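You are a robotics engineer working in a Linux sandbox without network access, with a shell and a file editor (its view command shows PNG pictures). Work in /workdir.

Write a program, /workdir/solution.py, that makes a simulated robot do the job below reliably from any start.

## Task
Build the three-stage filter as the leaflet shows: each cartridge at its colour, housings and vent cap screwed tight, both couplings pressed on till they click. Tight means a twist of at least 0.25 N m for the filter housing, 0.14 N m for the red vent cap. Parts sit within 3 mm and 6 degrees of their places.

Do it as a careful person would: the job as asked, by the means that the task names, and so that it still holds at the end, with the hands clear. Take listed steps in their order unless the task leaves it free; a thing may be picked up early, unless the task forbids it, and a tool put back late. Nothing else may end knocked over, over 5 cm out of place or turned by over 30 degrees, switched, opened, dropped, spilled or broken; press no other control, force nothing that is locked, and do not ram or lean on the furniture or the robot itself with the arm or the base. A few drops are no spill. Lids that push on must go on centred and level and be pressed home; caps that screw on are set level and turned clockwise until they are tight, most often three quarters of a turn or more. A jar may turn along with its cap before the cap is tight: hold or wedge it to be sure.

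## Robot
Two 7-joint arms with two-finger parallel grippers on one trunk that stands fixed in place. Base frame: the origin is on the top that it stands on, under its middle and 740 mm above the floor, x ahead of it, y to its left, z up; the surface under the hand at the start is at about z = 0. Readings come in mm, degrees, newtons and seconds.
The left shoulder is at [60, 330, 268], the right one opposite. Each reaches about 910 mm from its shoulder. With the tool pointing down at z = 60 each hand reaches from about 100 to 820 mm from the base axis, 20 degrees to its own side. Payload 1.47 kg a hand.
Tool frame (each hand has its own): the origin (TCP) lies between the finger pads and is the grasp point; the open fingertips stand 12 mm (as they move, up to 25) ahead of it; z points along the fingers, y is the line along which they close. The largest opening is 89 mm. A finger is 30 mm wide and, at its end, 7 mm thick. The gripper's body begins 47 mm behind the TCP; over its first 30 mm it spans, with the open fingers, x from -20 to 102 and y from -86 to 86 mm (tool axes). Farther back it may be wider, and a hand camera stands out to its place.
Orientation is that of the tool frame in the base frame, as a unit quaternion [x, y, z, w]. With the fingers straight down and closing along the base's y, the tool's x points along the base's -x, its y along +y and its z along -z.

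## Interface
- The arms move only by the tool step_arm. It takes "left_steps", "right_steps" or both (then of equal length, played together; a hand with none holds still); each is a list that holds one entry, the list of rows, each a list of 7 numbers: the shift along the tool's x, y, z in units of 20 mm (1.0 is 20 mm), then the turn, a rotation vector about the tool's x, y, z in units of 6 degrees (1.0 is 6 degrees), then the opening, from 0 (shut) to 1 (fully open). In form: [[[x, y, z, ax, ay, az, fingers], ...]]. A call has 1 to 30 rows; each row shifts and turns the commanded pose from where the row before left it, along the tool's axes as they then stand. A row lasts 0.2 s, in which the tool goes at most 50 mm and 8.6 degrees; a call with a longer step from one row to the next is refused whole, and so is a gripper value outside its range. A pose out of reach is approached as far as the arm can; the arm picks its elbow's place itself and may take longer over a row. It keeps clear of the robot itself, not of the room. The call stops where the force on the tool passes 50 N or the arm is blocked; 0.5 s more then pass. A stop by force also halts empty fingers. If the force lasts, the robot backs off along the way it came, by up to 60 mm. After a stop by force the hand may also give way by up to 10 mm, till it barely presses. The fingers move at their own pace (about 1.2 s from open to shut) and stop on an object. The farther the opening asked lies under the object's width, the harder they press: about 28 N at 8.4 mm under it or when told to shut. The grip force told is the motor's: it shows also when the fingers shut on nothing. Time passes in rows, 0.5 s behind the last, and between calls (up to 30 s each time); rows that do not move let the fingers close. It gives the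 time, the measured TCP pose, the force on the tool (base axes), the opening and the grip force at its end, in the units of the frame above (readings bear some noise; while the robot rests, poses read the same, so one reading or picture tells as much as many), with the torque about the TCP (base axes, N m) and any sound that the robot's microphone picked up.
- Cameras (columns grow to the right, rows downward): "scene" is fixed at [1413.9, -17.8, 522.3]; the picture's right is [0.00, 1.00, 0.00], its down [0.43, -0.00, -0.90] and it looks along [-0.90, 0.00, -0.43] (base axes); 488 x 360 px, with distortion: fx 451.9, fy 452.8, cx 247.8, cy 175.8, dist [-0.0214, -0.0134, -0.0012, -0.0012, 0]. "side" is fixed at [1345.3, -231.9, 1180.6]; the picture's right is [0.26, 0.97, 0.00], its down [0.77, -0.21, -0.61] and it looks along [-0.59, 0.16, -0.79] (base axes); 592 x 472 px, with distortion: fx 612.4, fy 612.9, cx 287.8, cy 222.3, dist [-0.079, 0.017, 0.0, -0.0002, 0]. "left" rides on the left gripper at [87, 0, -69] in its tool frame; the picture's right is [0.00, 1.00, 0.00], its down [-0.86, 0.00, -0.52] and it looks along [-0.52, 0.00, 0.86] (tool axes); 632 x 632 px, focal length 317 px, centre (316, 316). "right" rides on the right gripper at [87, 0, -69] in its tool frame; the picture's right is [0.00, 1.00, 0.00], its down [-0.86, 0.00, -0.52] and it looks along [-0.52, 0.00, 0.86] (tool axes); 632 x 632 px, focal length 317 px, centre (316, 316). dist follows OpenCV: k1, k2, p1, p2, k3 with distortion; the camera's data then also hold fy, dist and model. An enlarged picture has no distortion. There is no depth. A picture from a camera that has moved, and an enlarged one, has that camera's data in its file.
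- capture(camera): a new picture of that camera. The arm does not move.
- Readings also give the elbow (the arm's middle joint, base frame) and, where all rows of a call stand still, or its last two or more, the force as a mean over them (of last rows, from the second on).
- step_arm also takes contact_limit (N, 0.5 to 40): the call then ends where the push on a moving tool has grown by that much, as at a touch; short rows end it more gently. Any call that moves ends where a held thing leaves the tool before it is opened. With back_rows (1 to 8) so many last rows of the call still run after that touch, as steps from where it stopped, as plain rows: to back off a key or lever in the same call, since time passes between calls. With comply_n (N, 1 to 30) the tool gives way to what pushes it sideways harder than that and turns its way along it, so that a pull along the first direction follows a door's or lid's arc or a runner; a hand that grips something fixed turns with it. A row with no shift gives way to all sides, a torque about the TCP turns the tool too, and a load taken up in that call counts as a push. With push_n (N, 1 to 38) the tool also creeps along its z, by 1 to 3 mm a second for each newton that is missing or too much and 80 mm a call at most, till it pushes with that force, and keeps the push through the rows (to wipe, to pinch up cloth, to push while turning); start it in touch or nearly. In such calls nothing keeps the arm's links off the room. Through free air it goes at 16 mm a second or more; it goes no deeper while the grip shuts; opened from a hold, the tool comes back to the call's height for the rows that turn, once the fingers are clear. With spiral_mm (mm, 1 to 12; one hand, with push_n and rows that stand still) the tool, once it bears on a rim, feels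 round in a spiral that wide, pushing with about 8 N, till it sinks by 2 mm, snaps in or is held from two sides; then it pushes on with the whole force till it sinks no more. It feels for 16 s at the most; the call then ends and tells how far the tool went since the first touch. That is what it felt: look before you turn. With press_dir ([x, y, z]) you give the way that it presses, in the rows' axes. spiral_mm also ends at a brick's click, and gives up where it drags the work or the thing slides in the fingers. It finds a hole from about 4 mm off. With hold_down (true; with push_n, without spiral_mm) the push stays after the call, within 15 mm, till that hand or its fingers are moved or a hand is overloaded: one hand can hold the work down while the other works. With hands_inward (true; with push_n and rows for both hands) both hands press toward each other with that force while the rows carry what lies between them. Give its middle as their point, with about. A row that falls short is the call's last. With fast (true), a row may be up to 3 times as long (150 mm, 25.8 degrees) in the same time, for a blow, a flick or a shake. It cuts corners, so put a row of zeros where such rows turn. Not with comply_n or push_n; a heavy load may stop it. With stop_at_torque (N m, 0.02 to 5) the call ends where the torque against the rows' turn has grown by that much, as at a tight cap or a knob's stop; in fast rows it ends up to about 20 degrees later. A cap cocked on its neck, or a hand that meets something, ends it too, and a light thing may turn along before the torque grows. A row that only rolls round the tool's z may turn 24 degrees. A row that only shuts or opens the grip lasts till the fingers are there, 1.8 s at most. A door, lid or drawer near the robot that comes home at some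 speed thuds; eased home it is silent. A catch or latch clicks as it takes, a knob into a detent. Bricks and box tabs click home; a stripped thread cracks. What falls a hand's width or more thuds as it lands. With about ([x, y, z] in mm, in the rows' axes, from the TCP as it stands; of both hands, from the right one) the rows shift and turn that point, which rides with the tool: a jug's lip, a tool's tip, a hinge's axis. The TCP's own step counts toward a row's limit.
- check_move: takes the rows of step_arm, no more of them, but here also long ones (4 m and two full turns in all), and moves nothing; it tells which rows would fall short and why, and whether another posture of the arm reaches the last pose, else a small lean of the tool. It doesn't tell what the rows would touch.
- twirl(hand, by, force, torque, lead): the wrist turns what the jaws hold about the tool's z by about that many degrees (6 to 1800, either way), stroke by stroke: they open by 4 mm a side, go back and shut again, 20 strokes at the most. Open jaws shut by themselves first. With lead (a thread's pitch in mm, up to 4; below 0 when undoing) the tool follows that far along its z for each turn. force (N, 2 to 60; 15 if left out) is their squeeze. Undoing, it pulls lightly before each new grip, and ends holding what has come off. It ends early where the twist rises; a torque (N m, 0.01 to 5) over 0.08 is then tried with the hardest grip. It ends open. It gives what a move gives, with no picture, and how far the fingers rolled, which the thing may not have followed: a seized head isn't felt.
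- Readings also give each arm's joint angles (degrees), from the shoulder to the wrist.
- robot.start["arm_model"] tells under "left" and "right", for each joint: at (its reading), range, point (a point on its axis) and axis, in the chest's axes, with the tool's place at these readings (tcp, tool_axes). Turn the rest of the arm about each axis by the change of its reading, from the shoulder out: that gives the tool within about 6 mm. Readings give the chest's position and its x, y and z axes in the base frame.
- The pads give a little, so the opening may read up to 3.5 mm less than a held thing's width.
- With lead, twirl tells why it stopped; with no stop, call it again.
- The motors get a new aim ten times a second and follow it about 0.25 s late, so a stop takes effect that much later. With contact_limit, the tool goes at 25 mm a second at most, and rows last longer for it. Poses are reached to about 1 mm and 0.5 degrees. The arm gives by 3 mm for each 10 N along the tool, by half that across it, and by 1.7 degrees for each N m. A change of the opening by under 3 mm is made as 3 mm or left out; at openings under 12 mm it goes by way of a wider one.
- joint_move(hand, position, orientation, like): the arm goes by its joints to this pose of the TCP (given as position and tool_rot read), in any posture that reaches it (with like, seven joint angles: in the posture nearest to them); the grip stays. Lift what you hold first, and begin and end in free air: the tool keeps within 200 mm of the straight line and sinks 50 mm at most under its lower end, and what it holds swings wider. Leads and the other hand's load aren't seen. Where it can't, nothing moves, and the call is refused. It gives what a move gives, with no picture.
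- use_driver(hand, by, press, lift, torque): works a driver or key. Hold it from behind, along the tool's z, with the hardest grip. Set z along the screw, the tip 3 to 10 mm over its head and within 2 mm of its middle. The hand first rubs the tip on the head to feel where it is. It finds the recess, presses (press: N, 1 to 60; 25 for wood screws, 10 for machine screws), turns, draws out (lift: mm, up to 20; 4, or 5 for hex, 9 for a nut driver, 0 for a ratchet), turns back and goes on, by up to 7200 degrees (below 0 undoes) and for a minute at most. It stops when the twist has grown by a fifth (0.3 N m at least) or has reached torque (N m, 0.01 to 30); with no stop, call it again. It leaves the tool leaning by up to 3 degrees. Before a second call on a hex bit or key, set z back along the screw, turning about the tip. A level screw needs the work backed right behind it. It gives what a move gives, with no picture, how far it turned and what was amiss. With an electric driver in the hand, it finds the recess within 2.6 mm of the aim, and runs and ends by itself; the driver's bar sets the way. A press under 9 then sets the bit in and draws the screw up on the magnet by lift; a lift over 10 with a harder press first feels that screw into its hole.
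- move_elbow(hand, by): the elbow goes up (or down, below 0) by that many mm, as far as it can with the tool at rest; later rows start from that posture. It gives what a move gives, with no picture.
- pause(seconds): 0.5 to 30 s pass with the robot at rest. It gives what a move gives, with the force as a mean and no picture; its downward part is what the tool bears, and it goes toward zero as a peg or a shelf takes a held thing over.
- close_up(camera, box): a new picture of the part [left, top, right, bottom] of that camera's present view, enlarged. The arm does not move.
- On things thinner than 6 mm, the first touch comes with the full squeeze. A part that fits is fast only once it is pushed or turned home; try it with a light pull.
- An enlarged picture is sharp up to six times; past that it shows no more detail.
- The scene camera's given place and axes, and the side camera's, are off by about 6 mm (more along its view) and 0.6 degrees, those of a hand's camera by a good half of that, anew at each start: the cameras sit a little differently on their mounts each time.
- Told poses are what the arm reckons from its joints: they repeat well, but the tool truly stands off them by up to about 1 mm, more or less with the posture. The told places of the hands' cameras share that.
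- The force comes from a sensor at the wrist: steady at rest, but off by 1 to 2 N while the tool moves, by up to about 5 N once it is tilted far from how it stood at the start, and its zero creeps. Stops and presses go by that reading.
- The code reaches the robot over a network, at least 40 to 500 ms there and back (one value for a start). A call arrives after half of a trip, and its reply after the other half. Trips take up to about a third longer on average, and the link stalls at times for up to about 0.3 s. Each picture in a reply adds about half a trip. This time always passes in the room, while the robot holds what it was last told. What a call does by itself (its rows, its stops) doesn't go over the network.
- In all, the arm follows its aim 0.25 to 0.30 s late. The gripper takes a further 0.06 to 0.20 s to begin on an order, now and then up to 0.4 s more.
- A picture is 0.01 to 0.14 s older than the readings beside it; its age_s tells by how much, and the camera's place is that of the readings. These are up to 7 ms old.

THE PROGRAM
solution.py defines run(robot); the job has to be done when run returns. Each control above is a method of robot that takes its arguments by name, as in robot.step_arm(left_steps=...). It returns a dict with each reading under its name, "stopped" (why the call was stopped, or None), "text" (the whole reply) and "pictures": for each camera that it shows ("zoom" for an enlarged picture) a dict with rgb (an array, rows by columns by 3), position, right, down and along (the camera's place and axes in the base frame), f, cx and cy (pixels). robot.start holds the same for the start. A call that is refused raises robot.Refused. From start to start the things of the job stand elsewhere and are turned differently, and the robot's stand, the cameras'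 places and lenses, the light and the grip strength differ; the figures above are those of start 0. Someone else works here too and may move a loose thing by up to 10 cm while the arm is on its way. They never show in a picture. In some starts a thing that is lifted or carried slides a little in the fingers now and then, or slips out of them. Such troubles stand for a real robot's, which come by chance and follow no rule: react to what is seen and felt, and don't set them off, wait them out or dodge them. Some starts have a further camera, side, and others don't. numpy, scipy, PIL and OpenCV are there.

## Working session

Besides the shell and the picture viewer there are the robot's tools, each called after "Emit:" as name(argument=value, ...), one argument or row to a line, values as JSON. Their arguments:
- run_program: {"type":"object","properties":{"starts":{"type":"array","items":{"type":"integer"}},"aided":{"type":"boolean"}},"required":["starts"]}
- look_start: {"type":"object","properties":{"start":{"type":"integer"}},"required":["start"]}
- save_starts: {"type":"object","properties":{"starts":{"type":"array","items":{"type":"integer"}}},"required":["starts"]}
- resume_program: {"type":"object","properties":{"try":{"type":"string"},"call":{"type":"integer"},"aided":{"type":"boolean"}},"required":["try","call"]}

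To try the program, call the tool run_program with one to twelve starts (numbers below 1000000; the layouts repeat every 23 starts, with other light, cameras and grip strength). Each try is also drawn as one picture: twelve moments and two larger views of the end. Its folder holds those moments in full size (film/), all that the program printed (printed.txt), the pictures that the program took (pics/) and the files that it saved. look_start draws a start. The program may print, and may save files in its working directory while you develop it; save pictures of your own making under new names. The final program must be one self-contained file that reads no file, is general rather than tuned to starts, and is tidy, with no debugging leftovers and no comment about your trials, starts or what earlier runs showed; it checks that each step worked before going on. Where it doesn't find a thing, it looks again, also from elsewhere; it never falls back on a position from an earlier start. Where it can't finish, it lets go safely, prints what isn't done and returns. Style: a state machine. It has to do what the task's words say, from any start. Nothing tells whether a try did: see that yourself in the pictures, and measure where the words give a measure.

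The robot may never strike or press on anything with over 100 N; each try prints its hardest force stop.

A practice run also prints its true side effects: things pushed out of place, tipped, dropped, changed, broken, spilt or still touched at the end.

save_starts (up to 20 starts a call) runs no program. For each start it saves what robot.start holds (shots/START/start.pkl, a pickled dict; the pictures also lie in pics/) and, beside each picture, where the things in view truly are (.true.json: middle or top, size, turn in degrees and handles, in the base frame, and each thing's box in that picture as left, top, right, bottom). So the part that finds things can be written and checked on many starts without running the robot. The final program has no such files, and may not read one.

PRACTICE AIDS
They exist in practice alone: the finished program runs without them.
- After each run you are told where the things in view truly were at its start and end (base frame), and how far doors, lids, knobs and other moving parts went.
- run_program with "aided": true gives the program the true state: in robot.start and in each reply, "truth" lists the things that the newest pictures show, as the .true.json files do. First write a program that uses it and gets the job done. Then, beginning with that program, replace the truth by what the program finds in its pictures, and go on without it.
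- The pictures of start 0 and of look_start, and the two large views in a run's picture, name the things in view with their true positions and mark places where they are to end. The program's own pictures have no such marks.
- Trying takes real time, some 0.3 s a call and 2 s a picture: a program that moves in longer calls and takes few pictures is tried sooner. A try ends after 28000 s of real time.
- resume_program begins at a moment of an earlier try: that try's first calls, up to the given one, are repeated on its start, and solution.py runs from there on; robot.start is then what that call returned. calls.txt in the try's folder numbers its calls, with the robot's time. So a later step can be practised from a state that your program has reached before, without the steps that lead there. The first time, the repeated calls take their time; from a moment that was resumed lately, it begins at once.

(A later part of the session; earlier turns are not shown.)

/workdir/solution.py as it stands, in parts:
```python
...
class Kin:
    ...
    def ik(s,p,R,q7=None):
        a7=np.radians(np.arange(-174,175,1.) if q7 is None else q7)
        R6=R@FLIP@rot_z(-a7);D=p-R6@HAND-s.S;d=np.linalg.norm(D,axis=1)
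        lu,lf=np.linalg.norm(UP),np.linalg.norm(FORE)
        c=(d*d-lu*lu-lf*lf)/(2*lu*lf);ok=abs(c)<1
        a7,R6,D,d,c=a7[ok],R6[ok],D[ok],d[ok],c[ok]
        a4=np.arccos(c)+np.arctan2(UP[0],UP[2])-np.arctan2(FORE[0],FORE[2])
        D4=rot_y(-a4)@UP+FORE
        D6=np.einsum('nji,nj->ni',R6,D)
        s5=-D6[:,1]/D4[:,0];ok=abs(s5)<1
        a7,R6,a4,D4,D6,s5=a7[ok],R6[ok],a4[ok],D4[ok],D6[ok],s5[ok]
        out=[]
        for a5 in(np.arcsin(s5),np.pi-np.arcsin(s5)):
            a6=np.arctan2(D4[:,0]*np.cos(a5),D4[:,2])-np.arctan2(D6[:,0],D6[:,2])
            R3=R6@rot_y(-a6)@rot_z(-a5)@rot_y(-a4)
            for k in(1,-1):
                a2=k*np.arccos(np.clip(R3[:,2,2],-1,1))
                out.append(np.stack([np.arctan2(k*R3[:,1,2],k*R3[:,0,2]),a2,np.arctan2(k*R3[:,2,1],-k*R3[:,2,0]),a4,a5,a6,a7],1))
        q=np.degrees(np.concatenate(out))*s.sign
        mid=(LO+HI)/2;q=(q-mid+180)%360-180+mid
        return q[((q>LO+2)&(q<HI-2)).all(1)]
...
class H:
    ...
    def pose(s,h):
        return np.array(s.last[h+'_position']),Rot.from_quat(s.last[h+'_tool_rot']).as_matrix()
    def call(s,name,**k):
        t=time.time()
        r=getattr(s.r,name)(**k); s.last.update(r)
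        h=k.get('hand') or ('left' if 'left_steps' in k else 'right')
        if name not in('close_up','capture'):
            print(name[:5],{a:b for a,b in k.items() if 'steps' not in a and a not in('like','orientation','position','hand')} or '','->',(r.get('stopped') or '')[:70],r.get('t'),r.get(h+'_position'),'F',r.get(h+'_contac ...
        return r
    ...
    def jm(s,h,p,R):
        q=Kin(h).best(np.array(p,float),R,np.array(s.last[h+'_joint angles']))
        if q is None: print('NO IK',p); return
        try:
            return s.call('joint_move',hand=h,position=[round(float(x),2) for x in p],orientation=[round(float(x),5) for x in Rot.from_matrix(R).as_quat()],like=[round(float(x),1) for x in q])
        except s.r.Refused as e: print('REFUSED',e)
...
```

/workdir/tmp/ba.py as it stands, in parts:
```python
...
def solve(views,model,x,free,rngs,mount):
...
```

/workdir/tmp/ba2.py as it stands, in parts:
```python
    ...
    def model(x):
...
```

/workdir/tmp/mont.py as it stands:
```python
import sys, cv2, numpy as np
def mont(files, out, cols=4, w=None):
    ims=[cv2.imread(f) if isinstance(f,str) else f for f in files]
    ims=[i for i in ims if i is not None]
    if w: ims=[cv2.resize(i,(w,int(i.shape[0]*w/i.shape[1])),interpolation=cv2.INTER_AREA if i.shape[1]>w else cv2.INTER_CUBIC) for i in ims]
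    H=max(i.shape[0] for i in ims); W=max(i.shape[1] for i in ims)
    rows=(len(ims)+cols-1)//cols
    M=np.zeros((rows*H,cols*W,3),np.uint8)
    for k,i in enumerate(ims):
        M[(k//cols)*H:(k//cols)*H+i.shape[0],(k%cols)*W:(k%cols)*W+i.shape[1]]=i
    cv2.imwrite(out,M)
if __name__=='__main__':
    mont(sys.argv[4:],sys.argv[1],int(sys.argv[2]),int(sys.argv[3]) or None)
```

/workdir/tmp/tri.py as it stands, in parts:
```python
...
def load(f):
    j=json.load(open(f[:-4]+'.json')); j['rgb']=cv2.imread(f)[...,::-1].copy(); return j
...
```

View /workdir/tmp/m1.png

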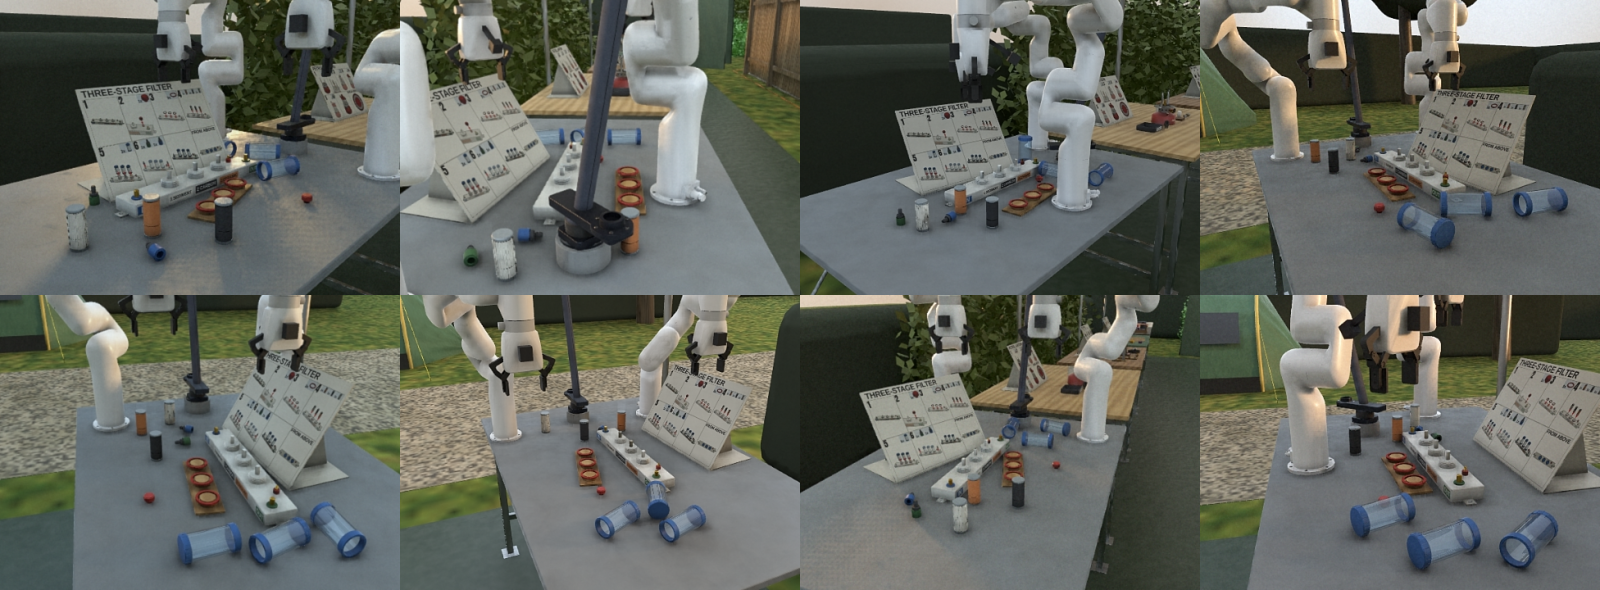

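```bash
cd /workdir; grep -h "twirl" runs/*/printed.txt | cut -c1-420 | tail -n 14; grep -h -B1 joint_move runs/022_start0/calls.txt | head -n 40 | tr '\n' ' '
```

```text
twirl {'by': 720, 'force': 15, 'torque': 0.2, 'lead': 1.0} -> the jaws are shut, and hold nothing 28.4 [656.7, 60.8, 79.1] F [0.2, -0.1, 0.1] T [0.01, 0.03, 0.0] op 0.0 21.4 J7 13.5 | ['fingers rolled: 0.0', 'strokes: 0', 'stopped: the jaws are shut, and hold nothing']
twirl {'by': 720, 'force': 15, 'torque': 0.2, 'lead': 1.0} -> the jaws are shut, and hold nothing 31.1 [656.8, 60.8, 79.1] F [0.3, -0.1, 0.1] T [0.01, 0.03, 0.0] op 0.0 21.3 J7 13.5 | ['fingers rolled: 0.0', 'strokes: 0', 'stopped: the jaws are shut, and hold nothing']
twirl {'by': 720, 'force': 15, 'torque': 0.2, 'lead': 1.0} -> the jaws are shut, and hold nothing 33.9 [656.8, 60.8, 79.1] F [0.1, -0.2, 0.2] T [0.02, 0.03, 0.01] op 0.0 20.7 J7 13.5 | ['fingers rolled: 0.0', 'strokes: 0', 'stopped: the jaws are shut, and hold nothing']
twirl {'by': 720, 'force': 15, 'torque': 0.2, 'lead': 1.0} -> None 75.8 [657.1, 60.0, 79.3] F [0.1, -0.1, -0.1] T [0.0, 0.01, 0.0] op 37.6 0.1 J7 14.5 | ['fingers rolled: 720.0', 'strokes: 6']
twirl {'by': 720, 'force': 15, 'torque': 0.2, 'lead': 1.0} -> the twist at the wrist rose to the torque asked for 113.3 [657.1, 59.2, 77.9] F [0.0, -0.1, 0.3] T [0.01, -0.01, 0.0] op 37.6 0.0 J7 -42.6 | ['fingers rolled: 356.0', 'strokes: 5', 'stopped: the twist at the wrist rose to the torque asked for']
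twirl {'by': 720, 'force': 15, 'torque': 0.2, 'lead': 1.0} -> the twist at the wrist rose to the torque asked for 126.3 [657.1, 59.4, 77.7] F [0.2, -0.2, 0.4] T [0.01, 0.04, 0.0] op 37.6 0.0 J7 -39.5 | ['fingers rolled: 1.0', 'strokes: 2', 'stopped: the twist at the wrist rose to the torque asked for']
twirl {'by': 360, 'force': 20, 'torque': 0.4, 'lead': 3} ->  276.4 [500.0, 40.2, 159.6] F [0.2, -0.3, 0.5] Tz 0.0 op 70.3 0.0 ['fingers rolled: 360.0', 'strokes: 4']
twirl {'by': 360, 'force': 20, 'torque': 0.4, 'lead': 3} ->  306.5 [500.2, 39.8, 157.4] F [0.0, -0.3, 0.5] Tz 0.01 op 70.3 0.0 ['fingers rolled: 360.0', 'strokes: 4']
twirl {'by': 360, 'force': 20, 'torque': 0.4, 'lead': 3} ->  336.6 [500.2, 40.1, 155.4] F [0.1, -0.2, 0.5] Tz 0.0 op 70.3 0.0 ['fingers rolled: 360.0', 'strokes: 4']
twirl {'by': 360, 'force': 20, 'torque': 0.4, 'lead': 3} -> the twist at the wrist rose to the torque asked for 349.8 [499.8, 40.1, 155.6] F [-0.1, -0.4, 0.8] Tz 0.0 op 70.8 0.0 ['fingers rolled: 1.0', 'strokes: 2']
1 2.9 s joint_move 2 4.6 s step_arm 3 10.9 s joint_move -- 29 51.1 s step_arm 30 52.6 s joint_move -- 56 93.7 s step_arm 57 95.3 s joint_move -- 83 134.9 s step_arm 84 137.6 s joint_move -- 89 147.2 s step_arm 90 148.7 s joint_move -- 95 158.7 s step_arm 96 161.5 s joint_move -- 104 177.6 s step_arm 105 180.0 s joint_move -- 114 200.0 s step_arm 115 202.7 s joint_move -- 118 203.8 s close_up 119 206.3 s joint_move -- 123 215.3 s step_arm 124 219.4 s joint_move -- 135 237.0 s step_arm 136 241.9 s joint_move -- 149 353.5 s step_arm 150 356.4 s joint_move 151 359.7 s joint_move -- 153 361.8 s step_arm 154 364.9 s joint_move 
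```

```bash
cd /workdir; python3 - <<'E'
import cv2
a=[cv2.imread(f'shots/{s}/pics/000_{c}.png') for s,c in((8,'scene'),(2,'scene'),(19,'scene'),(15,'scene'))]
import sys; sys.path.insert(0,'tmp')
from mont import mont
mont(a,'tmp/m1.png',2,760)
E
```

```text
(no output)
```

View /workdir/tmp/m1.png

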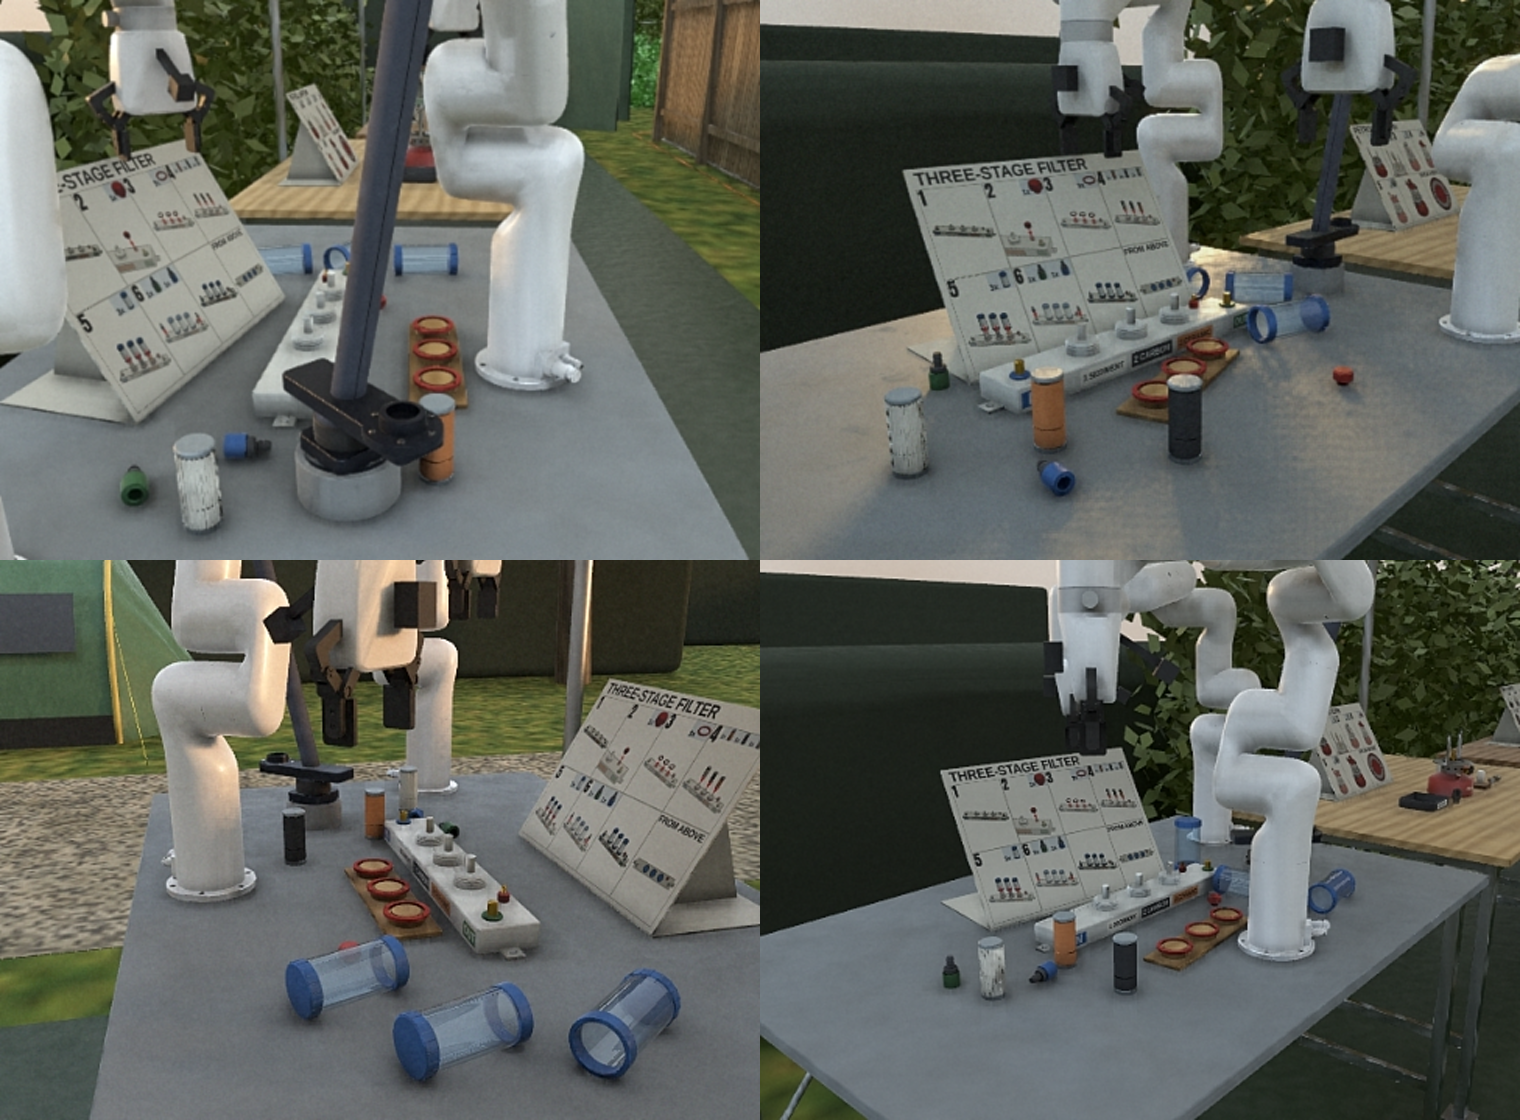

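```bash
mkdir -p /workdir/src && cd /workdir/src && cat > a_geometry.py <<'E'
"""Builds the three-stage filter.

The program is a state machine (class Job, at the end). It rests on a model of the
table top that is found and kept up to date with the hand cameras, and on a planner
that chooses hand, grasp and path within that model. Units are mm, degrees and N.
"""
import itertools
from collections import namedtuple

import cv2
import numpy as np
from scipy.ndimage import gaussian_filter1d
from scipy.optimize import least_squares
from scipy.spatial.transform import Rotation


class Setback(Exception):
    """A step didn't work; the job looks again and repeats it."""


# ---------------------------------------------------------------- geometry

UP = np.array([0.0, 0.0, 1.0])


def length(v):
    return np.linalg.norm(v, axis=-1)


def unit(v):
    return v / np.maximum(length(v), 1e-9)[..., None]


def angle(a, b):
    return np.degrees(np.arccos(np.clip((unit(a) * unit(b)).sum(-1), -1, 1)))


def heading(degrees):
    """The level unit vector with that bearing."""
    a = np.radians(degrees)
    return np.stack([np.cos(a), np.sin(a), 0 * a], -1)


def bearing(v):
    return np.degrees(np.arctan2(v[..., 1], v[..., 0]))


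def level(v):
    return v * [1, 1, 0]


def turn(axis, degrees=1.0):
    """The rotation by that many degrees times the length of the axis."""
    return Rotation.from_rotvec(np.radians(degrees) * np.asarray(axis, float)).as_matrix()


def turn_onto(a, b):
    """The shortest rotation that takes direction a to direction b."""
    return turn(unit(np.cross(a, b)), angle(a, b))


def turn_vector(matrix):
    return np.degrees(Rotation.from_matrix(matrix).as_rotvec())


def frame(z, y=None):
    """Axes, as columns, with this z and with y as near to the given one as can be."""
    z = unit(np.asarray(z, float))
    if y is None:
        y = [0, 1, 0] if abs(z[2]) > 0.7 else np.cross(UP, z)
    x = unit(np.cross(y, z))
    return np.stack([x, np.cross(z, x), z], -1)


def grid(*ranges):
    """All combinations of the values, one to a row."""
    return np.stack(np.meshgrid(*ranges, indexing="ij"), -1).reshape(-1, len(ranges))


class Pose(namedtuple("Pose", "at axes")):
    """A position with axes (the columns of a matrix)."""

    def place(self, points):
        return self.at + np.asarray(points) @ self.axes.T

    def local(self, points):
        return (points - self.at) @ self.axes

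    def then(self, inner):
        return Pose(self.place(inner.at), self.axes @ inner.axes)

    def inverse(self):
        return Pose(-self.at @ self.axes, self.axes.T)

    def shifted(self, by):
        return Pose(self.at + by, self.axes)

    def backed(self, distance):
        return self.shifted(-distance * self.axes[:, 2])

    def turned(self, matrix, about):
        return Pose(about + matrix @ (self.at - about), matrix @ self.axes)

    def toward(self, goal, share):
        swing = turn_vector(goal.axes @ self.axes.T)
        return Pose(self.at + share * (goal.at - self.at), turn(swing, share) @ self.axes)


class Solid:
    """A box or a cylinder (along its z), swollen by a skin."""

    def __init__(self, pose, half, is_round=False, skin=0.0):
        self.pose, self.half, self.is_round, self.skin = pose, np.asarray(half), is_round, skin

    def distance(self, points):
        local = np.abs(self.pose.local(points))
        if self.is_round:
            local = np.stack([np.hypot(local[..., 0], local[..., 1]), local[..., 2]], -1)
        out = local - self.half
        return length(np.maximum(out, 0)) + np.minimum(out.max(-1), 0) - self.skin


def box(pose, low, high):
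    low, high = np.array(low, float), np.array(high, float)
    return Solid(Pose(pose.place((low + high) / 2), pose.axes), (high - low) / 2)


def cylinder(start, end, radius, skin=0.0):
    start, end = np.array(start, float), np.array(end, float)
    pose = Pose((start + end) / 2, frame(end - start))
    return Solid(pose, [radius, length(end - start) / 2], True, skin)


def capsule(start, end, radius):
    return cylinder(start, end, 0.0, radius)


def clearance(points, radii, solids, enough=60.0):
    """For each set of balls (points: sets by balls by 3), its least gap to the solids."""
    middle = points.mean(1)
    spread = (length(points - middle[:, None]) + radii).max(1)
    gap = np.full(len(points), enough)
    for solid in solids:
        near = solid.distance(middle) - spread < gap
        if near.any():
            gap[near] = np.minimum(gap[near], (solid.distance(points[near]) - radii).min(1))
    return gap


E
cat > b_robot.py <<'E'
# ---------------------------------------------------------------- the robot's build

UPPER_ARM = np.array([52.5, 0.0, 293.0])
FOREARM = np.array([-77.5, 0.0, 342.5])
WRIST_TO_TCP = np.array([-76.0, 0.0, 246.8])
TOOL_FLIP = np.diag([-1.0, -1.0, 1.0])
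JOINT_LOW = np.array([-172, -113, -172, 3, -172, -85, -172.0])
JOINT_HIGH = np.array([172, 115, 172, 176, 172, 150, 172.0])
FULL_OPENING = 89.0

WORLD = Pose(np.zeros(3), np.eye(3))
TABLE = box(WORLD, [-3000, -3000, -500], [3000, 3000, 0])
MAST = [
    cylinder([0, 0, 0], [0, 0, 45], 47),
    cylinder([0, 0, 45], [0, 0, 100], 40),
    box(WORLD, [-90, -27, 85], [65, 27, 125]),
    capsule([0, 0, 100], [-200, 0, 1000], 30),
]
PEDESTALS = [
    solid
    for y in (-330, 330)
    for solid in (cylinder([60, y, 0], [60, y, 14], 66), capsule([60, y, 0], [60, y, 150], 52),
                  capsule([60, y, 210], [60, y, 270], 95))
]


def about_z(a):
    c, s, o = np.cos(a), np.sin(a), np.zeros_like(a)
    return np.stack([c, -s, o, s, c, o, o, o, o + 1], -1).reshape(a.shape + (3, 3))


def about_y(a):
    c, s, o = np.cos(a), np.sin(a), np.zeros_like(a)
    return np.stack([c, o, s, o, o + 1, o, -s, o, c], -1).reshape(a.shape + (3, 3))


def fingertip(opening):
    """How far the fingertips stand ahead of the TCP."""
    return np.sqrt(55.0**2 - (opening / 2 - 8.9) ** 2) - 30.0


def hand_balls(opening):
    """The hand as balls in the tool frame, one to a row: x, y, z, radius."""
    y, tip = opening / 2, fingertip(opening)
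    across = np.linspace(-15.5, 15.5, 5)
    pivot = np.array([0, y + 11, tip - 45, 9])
    corner = np.array([0, np.interp(opening, [0, 25, 57, 89], [47, 57, 70, 80]),
                       np.interp(opening, [0, 25, 57, 89], [-46, -49, -57, -71]), 10])
    side = np.vstack([
        grid(across, [y, y + 7], tip - np.array([0, 7, 15, 26, 38]), [0]),
        grid([-7.8, 0, 7.8], [y + 16], tip - np.array([7, 14, 23, 33]), [0]),
        np.linspace(pivot, corner, 5),
        np.linspace(corner, [0, 50, -85, 12], 4)[1:],
        np.linspace([0, y + 3, tip - 50, 14], [0, 22, -70, 15], 3),
        grid([-12, 12], [13, 38], [-62], [15]),
        grid([0], [22], [-85, -108, -130], [35]),
    ])
    middle = np.array([
        [92, 0, -83, 22], [70, 0, -95, 14], [50, 0, -108, 16], [-42, 0, -100, 25],
        [0, 0, -165, 45], [0, 0, -205, 45], [0, 0, -250, 48],
    ])
    return np.vstack([side, side * [1, -1, 1, 1], middle])


class Linkage:
    """Kinematics of one arm. Joint angles come in rows, so that many are handled at once."""

    def __init__(self, side):
        flip = -1 if side == "left" else 1
        self.shoulder = np.array([60.0, -330.0 * flip, 268.0])
        self.sign = np.array([flip, 1, flip, 1, flip, 1, flip])

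    def chain(self, joints):
        """The axes after each joint, and the places of elbow, wrist and TCP."""
        angles = np.radians(joints * self.sign)
        axes = [about_z(angles[..., 0])]
        for i in range(1, 7):
            axes.append(axes[-1] @ (about_y if i % 2 else about_z)(angles[..., i]))
        elbow = self.shoulder + axes[2] @ UPPER_ARM
        wrist = elbow + axes[3] @ FOREARM
        return axes, elbow, wrist, wrist + axes[5] @ WRIST_TO_TCP

    def tool(self, joints):
        axes, _, _, tcp = self.chain(joints)
        return Pose(tcp, axes[6] @ TOOL_FLIP)

    def jacobian(self, joints):
        """The TCP's speed (in units of 300 mm) and turn rate for each joint's rate."""
        axes, elbow, wrist, tcp = self.chain(joints)
        pivots = [self.shoulder] * 3 + [elbow, wrist, wrist, tcp]
        columns = []
        for i, pivot in enumerate(pivots):
            axis = axes[i][..., 1 if i % 2 else 2] * self.sign[i]
            columns.append(np.concatenate([np.cross(axis, tcp - pivot) / 300, axis], -1))
        return np.stack(columns, -1)

    def follow(self, joints, goal):
        """The postures that a short straight move leads to, and which of them arrive."""
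        for _ in range(6):
            now = self.tool(joints)
            swing = np.radians(turn_vector(goal.axes @ np.swapaxes(now.axes, -1, -2)))
            error = np.concatenate([(goal.at - now.at) / 300, swing], -1)
            jacobian = self.jacobian(joints)
            back = np.swapaxes(jacobian, -1, -2)
            step = back @ np.linalg.solve(jacobian @ back + 1e-4 * np.eye(6), error[..., None])
            joints = joints + np.clip(np.degrees(step[..., 0]), -20, 20)
        return joints, (length(error) < 0.001) & self.allowed(joints)

    @staticmethod
    def allowed(joints):
        return ((joints > JOINT_LOW) & (joints < JOINT_HIGH)).all(-1)

    def postures(self, goal):
        """Postures that reach a pose: those for each whole degree of the last joint."""
        a7 = np.radians(np.arange(JOINT_LOW[6], JOINT_HIGH[6]))
        hand = goal.axes @ TOOL_FLIP @ about_z(-a7)
        reach = np.einsum("nji,nj->ni", hand, goal.at - hand @ WRIST_TO_TCP - self.shoulder)
        upper, fore = length(UPPER_ARM), length(FOREARM)
        bend = (length(reach) ** 2 - upper**2 - fore**2) / (2 * upper * fore)
        a4 = (np.arccos(np.clip(bend, -1, 1)) + np.arctan2(UPPER_ARM[0], UPPER_ARM[2])
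              - np.arctan2(FOREARM[0], FOREARM[2]))
        arm = about_y(-a4) @ UPPER_ARM + FOREARM
        sine = -reach[:, 1] / arm[:, 0]
        good = (np.abs(bend) < 0.998) & (np.abs(sine) < 1)
        a7, hand, reach, a4, arm, sine = (v[good] for v in (a7, hand, reach, a4, arm, sine))
        found = []
        for a5 in (np.arcsin(sine), np.pi - np.arcsin(sine)):
            a6 = np.arctan2(arm[:, 0] * np.cos(a5), arm[:, 2]) - np.arctan2(reach[:, 0], reach[:, 2])
            m = hand @ about_y(-a6) @ about_z(-a5) @ about_y(-a4)
            for k in (1, -1):
                found.append(np.stack([
                    np.arctan2(k * m[:, 1, 2], k * m[:, 0, 2]), k * np.arccos(np.clip(m[:, 2, 2], -1, 1)),
                    np.arctan2(k * m[:, 2, 1], -k * m[:, 2, 0]), a4, a5, a6, a7], 1))
        middle = (JOINT_LOW + JOINT_HIGH) / 2
        joints = (np.degrees(np.vstack(found)) * self.sign - middle + 180) % 360 - 180 + middle
        return joints[self.allowed(joints)]

    def strain(self, joints):
        """How awkward postures are: elbow low, arm twisted, joints near their ends."""
        elbow = self.chain(joints)[1]
        room = np.minimum(joints - JOINT_LOW, JOINT_HIGH - joints)
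        twist = np.abs(joints[..., 2]) + np.abs(joints[..., 4]) + np.maximum(np.abs(joints[..., 0]) - 90, 0)
        return (570 - elbow[..., 2]) / 200 + twist / 120 + (np.maximum(22 - room, 0) ** 2).sum(-1) / 300

    def link_balls(self, joints):
        """Upper arm, forearm and wrist as balls: their middles for each posture, and their radii."""
        axes, elbow, wrist, _ = self.chain(joints)
        middles = [self.shoulder + axes[2] @ [0, 0, 190.0], elbow]
        middles += [wrist - axes[3] @ [0, 0, back] for back in (300.0, 240.0, 180.0, 120.0, 60.0, 0.0)]
        middles.append(wrist + axes[5] @ [-40.0, 0, 0])
        return np.stack(middles, -2), np.array([70, 95, 70, 55, 52, 58, 70, 70, 55.0])

    def solids(self, joints):
        """The arm as an obstacle for the other one."""
        axes, elbow, wrist, tcp = self.chain(joints)
        along = axes[6][:, 2]
        return [capsule(self.shoulder, elbow, 90), capsule(elbow, wrist, 90),
                capsule(wrist, tcp - 60 * along, 115)]


E
cat > c_arm.py <<'E'
# ---------------------------------------------------------------- moving an arm

class Arm:
    """One arm with its hand: readings, straight moves and paths round obstacles."""

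    def __init__(self, robot, side, readings):
        self.robot, self.side, self.readings = robot, side, readings
        self.linkage = Linkage(side)
        self.aim = self.pose
        self.asked = FULL_OPENING
        self.load = np.zeros((0, 4))
        self.random = np.random.default_rng(0)

    @property
    def pose(self):
        axes = Rotation.from_quat(self.readings[self.side + "_tool_rot"]).as_matrix()
        return Pose(np.array(self.readings[self.side + "_position"]), axes)

    @property
    def joints(self):
        return np.array(self.readings[self.side + "_joint angles"])

    @property
    def opening(self):
        return self.readings[self.side + "_opening"]

    @property
    def force(self):
        return np.array(self.readings[self.side + "_contact_force"])

    def call(self, control, **arguments):
        try:
            reply = getattr(self.robot, control)(**arguments)
        except self.robot.Refused as refusal:
            raise Setback(f"{control} was refused: {refusal}")
        self.readings.update(reply)
        return reply

    def play(self, rows, **options):
        """Plays rows; returns why they were stopped, or None."""
        for first in range(0, len(rows), 30):
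            part = [[float(v) for v in row] + [self.asked / FULL_OPENING] for row in rows[first:first + 30]]
            reply = self.call("step_arm", **{self.side + "_steps": [part]}, **options)
            if reply["stopped"] or "out of reach" in reply["text"]:
                self.aim = self.pose
                return reply["stopped"] or "out of reach"
        return None

    def glide(self, goal, pace=20.0, **options):
        """Goes straight to a pose, pace mm to a row; returns why it was stopped, or None."""
        shift, swing = goal.at - self.aim.at, turn_vector(self.aim.axes.T @ goal.axes)
        count = int(max(length(shift) / pace, length(swing) / min(pace, 7.0))) + 1
        rows = [np.r_[shift @ self.aim.axes @ turn(swing, i / count) / 20, swing / 6] / count
                for i in range(count)]
        self.aim = goal
        return self.play(rows, **options)

    def go(self, goal, pace=20.0, **options):
        stopped = self.glide(goal, pace, **options)
        if stopped:
            raise Setback(f"the {self.side} hand was stopped: {stopped}")

    def jaws(self, opening):
        self.asked = float(np.clip(opening, 0, FULL_OPENING))
        self.play([np.zeros(6)])

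    def swing(self, joints):
        goal = self.linkage.tool(joints)
        reply = self.call("joint_move", hand=self.side, position=goal.at.tolist(), like=joints.tolist(),
                          orientation=Rotation.from_matrix(goal.axes).as_quat().tolist())
        self.aim = self.pose if reply["stopped"] else goal
        if reply["stopped"]:
            raise Setback(f"the {self.side} arm was stopped: {reply['stopped']}")

    def gaps(self, joints, balls, solids):
        """For each posture, the least gap that the arm and the hand's balls leave."""
        tool = self.linkage.tool(joints)
        points = tool.at[:, None] + balls[:, :3] @ np.swapaxes(tool.axes, 1, 2)
        links, radii = self.linkage.link_balls(joints)
        own = length(points[:, :, None] - links[:, None, :3]) - balls[:, 3, None] - radii[:3]
        return np.min([clearance(points, balls[:, 3], solids + PEDESTALS), own.min((1, 2)),
                       clearance(links, radii, solids), clearance(links[:, 4:], radii[4:], PEDESTALS)], 0)

    def travel(self, goal, solids):
        """Goes by the joints to a posture, on a path that keeps away from the solids."""
        balls = np.vstack([hand_balls(self.opening), self.load])
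        ends = np.array([self.joints, goal])
        end_gaps = self.gaps(ends, balls, solids)

        def is_free(a, b):
            way = np.linspace(a, b, int(length((b - a) * JOINT_WEIGHT) / 2) + 2)
            from_ends = length((way[:, None] - ends) * JOINT_WEIGHT)
            needed = np.minimum((end_gaps - 2 + 0.3 * from_ends).min(1), TRAVEL_GAP)
            return all((self.gaps(way[i::4], balls, solids) > needed[i::4]).all()
                       for i in range(min(4, len(way))))

        path = self.find_path(ends[0], goal, is_free)
        for a, b in zip(path, path[1:]):
            count = int(np.abs((b - a) * JOINT_WEIGHT).max() / 40) + 1
            for joints in np.linspace(a, b, count + 1)[1:]:
                self.swing(joints)

    def find_path(self, start, goal, is_free):
        """Grows paths from both ends through random postures until two of them meet."""
        if is_free(start, goal):
            return [start, goal]
        trees, found = ([[start]], [[goal]]), []
        for attempt in range(600):
            if found and attempt > 60 or len(found) > 4:
                break
            ours, theirs = trees[attempt % 2], trees[1 - attempt % 2]
            spot = start + (goal - start) * self.random.random()
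            raised = self.linkage.tool(spot).shifted(UP * self.random.uniform(0, 250))
            spot = self.linkage.follow(spot, raised)[0] + self.random.normal(0, 4 + attempt / 8, 7)
            spot = np.clip(spot, JOINT_LOW + 3, JOINT_HIGH - 3)
            branch = min(ours, key=lambda path: length((path[-1] - spot) * JOINT_WEIGHT))
            if not is_free(branch[-1], spot):
                continue
            ours.append(branch + [spot])
            for other in (theirs[0], min(theirs, key=lambda path: length((path[-1] - spot) * JOINT_WEIGHT))):
                if is_free(spot, other[-1]):
                    path = ours[-1] + other[::-1]
                    found.append(path[::-1] if attempt % 2 else path)
                    break
        if not found:
            raise Setback(f"the {self.side} arm finds no free path")
        path = min(found, key=lambda path: length(np.diff(path, axis=0) * JOINT_WEIGHT).sum())
        for i in range(len(path) - 2, 0, -1):
            if is_free(path[i - 1], path[i + 1]):
                del path[i]
        return path

    def posture_for(self, poses, balls, solids, gap=3.0, near=None):
        """The easiest posture at the first pose from which straight moves lead through the
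        others, with its cost; None if there is none."""
        starts = self.linkage.postures(poses[0])
        cost = self.linkage.strain(starts)
        if near is not None:
            cost = cost + length((starts - near) * JOINT_WEIGHT) / 150
        order = np.argsort(cost)
        order = np.r_[order[:24:4], order[24::12]][:20]
        starts, cost = starts[order], cost[order]
        joints = starts
        for pose in poses:
            if not len(joints):
                return None
            joints, good = self.linkage.follow(joints, pose)
            good &= self.gaps(joints, balls, solids) > gap
            starts, cost, joints = starts[good], cost[good], joints[good]
        return (starts[0], cost[0]) if len(starts) else None


E
sed -i 's/^FULL_OPENING = 89.0/JOINT_WEIGHT = np.array([1.0, 1.0, 0.8, 0.8, 0.6, 0.6, 0.4])\nFULL_OPENING = 89.0\nTRAVEL_GAP = 25.0/' b_robot.py
cat > ../tmp/build.sh <<'E'
#!/bin/bash
# usage: build.sh [extra files] ; concatenates src and extras into solution.py
cd /workdir; cat src/*.py "$@" > solution.py; python3 -m py_compile solution.py && rm -rf __pycache__
E
chmod +x ../tmp/build.sh
cat > ../tmp/t_survey.py <<'E'
import time,pickle
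LENS=np.array([87.,0,-69]); SIGHT=np.array([-np.sin(np.radians(13)),0,np.cos(np.radians(13))])
def viewing(eye,target,roll):
    eye=np.array(eye,float); axes=frame(np.array(target)-eye,heading(roll-90))@frame(SIGHT,[0,1,0]).T
    return Pose(eye-axes@LENS,axes)
VIEWS=[((300,190,590),(90,170,0)),((470,230,590),(450,200,0)),((640,230,540),(800,180,0))]
def run(robot):
    rd=dict(robot.start); arms=[Arm(robot,s,rd) for s in('left','right')]
    tall=box(WORLD,[-300,-900,0],[1200,900,290])
    out=[]
    for a in arms:
        p=a.pose; d=level(p.at-a.linkage.shoulder)
        if p.at[2]<330: a.go(p.shifted(UP*(330-p.at[2])))
        a.go(Pose(level(a.linkage.shoulder)+unit(d)*min(length(d),450)+UP*420,p.axes))
    for a,o in(arms,arms[::-1]):
        k=np.array([1,1 if a.side=='left' else -1,1])
        for eye,t in VIEWS+[((330,430,480),(360,450,0))]:
            sol=[TABLE,tall]+MAST+o.linkage.solids(o.joints)
            r=a.posture_for([viewing(eye*k,t*k,0)],hand_balls(89),sol,near=a.joints)
            if r is None: print('no',eye); continue
            t0=rd['t']; a.travel(r[0],sol); a.call('pause',seconds=.5)
            print(a.side,r[0].round(),abs(r[0]-a.joints).max().round(1),round(rd['t']-t0,1))
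            c=robot.capture(camera=a.side); out.append((a.side,c['pictures'][a.side],c.get('truth')))
    pickle.dump(out,open('survey.pkl','wb'))
E
cd ..; tmp/build.sh tmp/t_survey.py; python3 - <<'E'
import sys; sys.path.insert(0,'.')
from solution import *
import pickle,time
st=pickle.load(open('shots/9/start.pkl','rb'))
a=Arm(None,'right',st); print(a.linkage.tool(a.joints).at,a.pose.at)
tall=box(WORLD,[-300,-900,0],[1200,900,290])
for eye,t in VIEWS+[((330,430,480),(360,450,0))]:
    k=np.array([1,-1,1]); P=viewing(eye*k,t*k,0); t0=time.time()
    print(P.at.round(),P.axes[:,0].round(2),a.posture_for([P],hand_balls(89),[TABLE,tall]+MAST),time.time()-t0)
print(len(hand_balls(50)))
E
rm -rf __pycache__
```

```text
[ 664.92853428 -330.39877184  215.79752351] [ 665.1 -329.8  215.9]
[ 206. -187.  531.] [ 0.99 -0.01 -0.11] (array([ 37.53279139, -32.5321815 ,  -0.43259627,  92.52972432,
         6.23458737, 124.02197258,  41.        ]), np.float64(0.18927225772000206)) 0.006790876388549805
[ 398. -226.  506.] [ 0.98 -0.01  0.19] (array([ 18.00230805, -24.45550044,  -0.23960664,  97.10121216,
        -0.76079184,  95.94480592,  18.        ]), np.float64(0.07610147567522763)) 0.004895210266113281
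[ 598. -222.  437.] [ 0.87 -0.02  0.49] (array([ 13.17896997,  -7.84831643,  -1.43848616, 102.73810217,
        -1.30619256,  55.19801181,  12.        ]), np.float64(0.04576157438073158)) 0.004784822463989258
[ 266. -434.  389.] [0.96 0.01 0.29] None 0.005406618118286133
167
```

```bash
cd /workdir; sed -i 's/((330,430,480),(360,450,0))/((420,480,520),(440,490,0))/' tmp/t_survey.py; tmp/build.sh tmp/t_survey.py; python3 - <<'E'
import sys; sys.path.insert(0,'.')
from solution import *
import pickle,time
st=pickle.load(open('shots/9/start.pkl','rb'))
a=Arm(None,'right',st)
tall=box(WORLD,[-300,-900,0],[1200,900,290])
for eye,t in [((330,430,480),(360,450,0)),((420,480,520),(440,490,0))]:
    k=np.array([1,-1,1]); P=viewing(eye*k,t*k,0); q=a.linkage.postures(P); q=q[np.argsort(a.linkage.strain(q))[:3]]; print(q.round())
    print(a.gaps(q,hand_balls(89),[TABLE]),a.gaps(q,hand_balls(89),[TABLE,tall]+MAST))
E
rm -rf __pycache__
```

```text
[[-26. -60.  -4. 138.   2.  86. -28.]
 [-27. -60.  -3. 138.   3.  86. -29.]
 [-24. -60.  -4. 138.   2.  86. -27.]]
[60. 60. 60.] [2.01616877 2.23668472 1.7602541 ]
[[-31. -37.  -1. 120.   7.  83. -32.]
 [-29. -37.  -2. 120.   6.  83. -31.]
 [-27. -37.  -3. 120.   5.  83. -30.]]
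[60. 60. 60.] [60. 60. 60.]
```

Emit:
run_program(
  starts=[8,2,15],
  aided=true,
)

```text
start 8: the program ran to its end; ended at 45 s after 30 calls; force stops 0; side effects: none; picture: runs/027_start8/film.png
truly, at the start (base frame, mm): red seal ring middle [84.0, -197.0, 21.0], turned -41.0 degrees; white sediment cartridge middle [44.0, 132.0, 42.0], turned -12.0 degrees; red seal ring middle [148.0, -254.0, 21.0], turned -41.0 degrees; black carbon cartridge middle [84.0, -45.0, 42.0], turned 65.0 degrees; red seal ring middle [212.0, -310.0, 21.0], turned -41.0 degrees; orange ceramic cartridge middle [-39.0, -78.0, 42.0], turned -85.0 degrees; filter housing middle [604.0, -293.0, 29.0], turned 72.0 degrees; filter housing middle [548.0, -419.0, 29.0], turned -62.0 degrees; filter housing middle [431.0, -496.0, 29.0], turned -119.0 degrees; blue hose coupling middle [114.0, 46.0, 13.0], turned -129.0 degrees; green hose coupling middle [130.0, 162.0, 13.0], turned -20.0 degrees; red vent cap middle [354.0, -323.0, 10.0], turned -78.0 degrees; filter leaflet middle [449.0, -4.0, 133.0], turned -55.0 degrees
truly, at the end (base frame, mm): red seal ring middle [84.0, -197.0, 21.0], turned -41.0 degrees; white sediment cartridge middle [44.0, 132.0, 42.0], turned -12.0 degrees; red seal ring middle [148.0, -254.0, 21.0], turned -41.0 degrees; black carbon cartridge middle [84.0, -45.0, 42.0], turned 65.0 degrees; red seal ring middle [212.0, -310.0, 21.0], turned -41.0 degrees; orange ceramic cartridge middle [-39.0, -78.0, 42.0], turned -85.0 degrees; filter housing middle [604.0, -293.0, 29.0], turned 72.0 degrees; filter housing middle [548.0, -419.0, 29.0], turned -62.0 degrees; filter housing middle [431.0, -496.0, 29.0], turned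 -119.0 degrees; blue hose coupling middle [114.0, 46.0, 13.0], turned -129.0 degrees; green hose coupling middle [130.0, 162.0, 13.0], turned -20.0 degrees; red vent cap middle [354.0, -323.0, 10.0], turned -78.0 degrees
left [ 38. -33.  -0.  93.   6. 124.  41.] 2.2 7.2
left [ 18. -24.  -0.  97.  -1.  96.  18.] 0.6 3.8
left [ 13.  -8.  -1. 103.  -1.  55.  12.] 1.7 3.9
left [-19. -37.  -8. 120.   1.  83. -26.] 0.2 4.7
right [ 35. -33.   0.  92.   7. 124.  40.] 0.9 7.4
right [ 18. -24.  -0.  97.  -1.  96.  18.] 0.7 3.7
right [ 13.  -8.  -1. 103.  -1.  55.  12.] 1.6 3.9
right [-19. -37.  -8. 120.   1.  83. -26.] 0.5 3.9

start 2: the program ran to its end; ended at 35 s after 31 calls; force stops 0; side effects: none; picture: runs/027_start2/film.png
truly, at the start (base frame, mm): red seal ring middle [599.0, 151.0, 21.0], turned -161.0 degrees; white sediment cartridge middle [877.0, 76.0, 42.0], turned 177.0 degrees; red seal ring middle [518.0, 123.0, 21.0], turned -161.0 degrees; black carbon cartridge middle [668.0, 257.0, 42.0], turned -149.0 degrees; red seal ring middle [438.0, 96.0, 21.0], turned -161.0 degrees; orange ceramic cartridge middle [748.0, 137.0, 42.0], turned 112.0 degrees; filter housing middle [208.0, -166.0, 29.0], turned -85.0 degrees; filter housing middle [164.0, -14.0, 29.0], turned -47.0 degrees; filter housing middle [278.0, 122.0, 29.0], turned 172.0 degrees; blue hose coupling middle [798.0, 201.0, 13.0], turned -100.0 degrees; green hose coupling middle [741.0, -96.0, 24.0], turned -178.0 degrees; red vent cap middle [389.0, 278.0, 10.0], turned -46.0 degrees; filter leaflet middle [495.0, -149.0, 133.0], turned 175.0 degrees; seal board middle [518.0, 123.0, 11.0], turned -161.0 degrees
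truly, at the end (base frame, mm): red seal ring middle [599.0, 151.0, 21.0], turned -161.0 degrees; white sediment cartridge middle [877.0, 76.0, 42.0], turned 177.0 degrees; red seal ring middle [518.0, 123.0, 21.0], turned -161.0 degrees; black carbon cartridge middle [668.0, 257.0, 42.0], turned -149.0 degrees; red seal ring middle [438.0, 96.0, 21.0], turned -161.0 degrees; orange ceramic cartridge middle [748.0, 137.0, 42.0], turned 112.0 degrees; filter housing middle [208.0, -166.0, 29.0], turned -85.0 degrees; filter housing middle [164.0, -14.0, 29.0], turned -47.0 degrees; filter housing middle [278.0, 122.0, 29.0], turned 172.0 degrees; blue hose coupling middle [798.0, 201.0, 13.0], turned -100.0 degrees; green hose coupling middle [741.0, -96.0, 24.0], turned -178.0 degrees; red vent cap middle [389.0, 278.0, 10.0], turned -46.0 degrees
left [ 38. -33.  -0.  93.   6. 124.  41.] 2.5 7.3
left [ 18. -24.  -0.  97.  -1.  96.  18.] 0.4 2.5
left [ 13.  -8.  -1. 103.  -1.  55.  12.] 1.9 2.7
left [-19. -37.  -8. 120.   1.  83. -26.] 0.3 2.7
right [ 38. -33.  -0.  93.   6. 124.  41.] 2.1 6.4
right [ 18. -24.  -0.  97.  -1.  96.  18.] 0.8 2.5
right [ 13.  -8.  -1. 103.  -1.  55.  12.] 1.5 2.8
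right [-19. -37.  -8. 120.   1.  83. -26.] 0.3 2.6

start 15: the program ran to its end; ended at 43 s after 31 calls; force stops 0; side effects: none; picture: runs/027_start15/film.png
truly, at the start (base frame, mm): red seal ring middle [234.0, 364.0, 21.0], turned -129.0 degrees; white sediment cartridge middle [509.0, 470.0, 42.0], turned 140.0 degrees; red seal ring middle [180.0, 298.0, 21.0], turned -129.0 degrees; black carbon cartridge middle [318.0, 468.0, 42.0], turned -7.0 degrees; red seal ring middle [127.0, 232.0, 21.0], turned -129.0 degrees; orange ceramic cartridge middle [408.0, 376.0, 42.0], turned -155.0 degrees; filter housing middle [153.0, -94.0, 57.0], turned -132.0 degrees; filter housing middle [-92.0, 146.0, 29.0], turned -119.0 degrees; filter housing middle [65.0, 95.0, 29.0], turned -30.0 degrees; blue hose coupling middle [442.0, 433.0, 13.0], turned 55.0 degrees; green hose coupling middle [574.0, 433.0, 24.0], turned -101.0 degrees; red vent cap middle [130.0, 130.0, 10.0], turned -23.0 degrees; filter leaflet middle [430.0, 28.0, 133.0], turned -144.0 degrees
truly, at the end (base frame, mm): red seal ring middle [234.0, 364.0, 21.0], turned -129.0 degrees; white sediment cartridge middle [509.0, 470.0, 42.0], turned 140.0 degrees; red seal ring middle [180.0, 298.0, 21.0], turned -129.0 degrees; black carbon cartridge middle [318.0, 468.0, 42.0], turned -7.0 degrees; red seal ring middle [127.0, 232.0, 21.0], turned -129.0 degrees; orange ceramic cartridge middle [408.0, 376.0, 42.0], turned -155.0 degrees; filter housing middle [153.0, -94.0, 57.0], turned -132.0 degrees; filter housing middle [-92.0, 146.0, 29.0], turned -119.0 degrees; filter housing middle [65.0, 95.0, 29.0], turned -30.0 degrees; blue hose coupling middle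 [442.0, 433.0, 13.0], turned 55.0 degrees; green hose coupling middle [574.0, 433.0, 24.0], turned -101.0 degrees; red vent cap middle [130.0, 130.0, 10.0], turned -23.0 degrees
left [ 35. -33.   0.  92.   7. 124.  40.] 0.7 6.5
left [ 18. -24.  -0.  97.  -1.  96.  18.] 0.5 5.0
left [ 13.  -8.  -1. 103.  -1.  55.  12.] 1.8 3.7
left [-19. -37.  -8. 120.   1.  83. -26.] 0.3 3.8
right [ 38. -33.  -0.  93.   6. 124.  41.] 2.1 7.4
right [ 18. -24.  -0.  97.  -1.  96.  18.] 0.7 3.4
right [ 13.  -8.  -1. 103.  -1.  55.  12.] 1.6 3.7
right [-19. -37.  -8. 120.   1.  83. -26.] 0.4 4.5
```

```bash
cd /workdir; ls runs/027_start8 runs/027_start8/pics; cat runs/027_start2/calls.txt | head -12 | tr '\n' ' '; python3 tmp/mont.py tmp/m1.png 4 474 $(ls runs/027_start8/pics/*.png | tail -8)
```

```text
runs/027_start8:
calls.txt
film
film.png
pics
printed.txt
solution.py
survey.pkl

runs/027_start8/pics:
000_left.json
000_left.png
000_right.json
000_right.png
000_scene.json
000_scene.png
000_side.json
000_side.png
009_left.json
009_left.png
013_left.json
013_left.png
016_left.json
016_left.png
020_left.json
020_left.png
026_right.json
026_right.png
030_right.json
030_right.png
034_right.json
034_right.png
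037_right.json
037_right.png
1 0.8 s step_arm 2 2.4 s step_arm 3 3.5 s step_arm 4 5.1 s step_arm 5 7.2 s joint_move 6 9.3 s joint_move 7 11.4 s joint_move 8 12.4 s pause 9 12.5 s capture 10 13.9 s joint_move 11 14.9 s pause 12 15.0 s capture 
```

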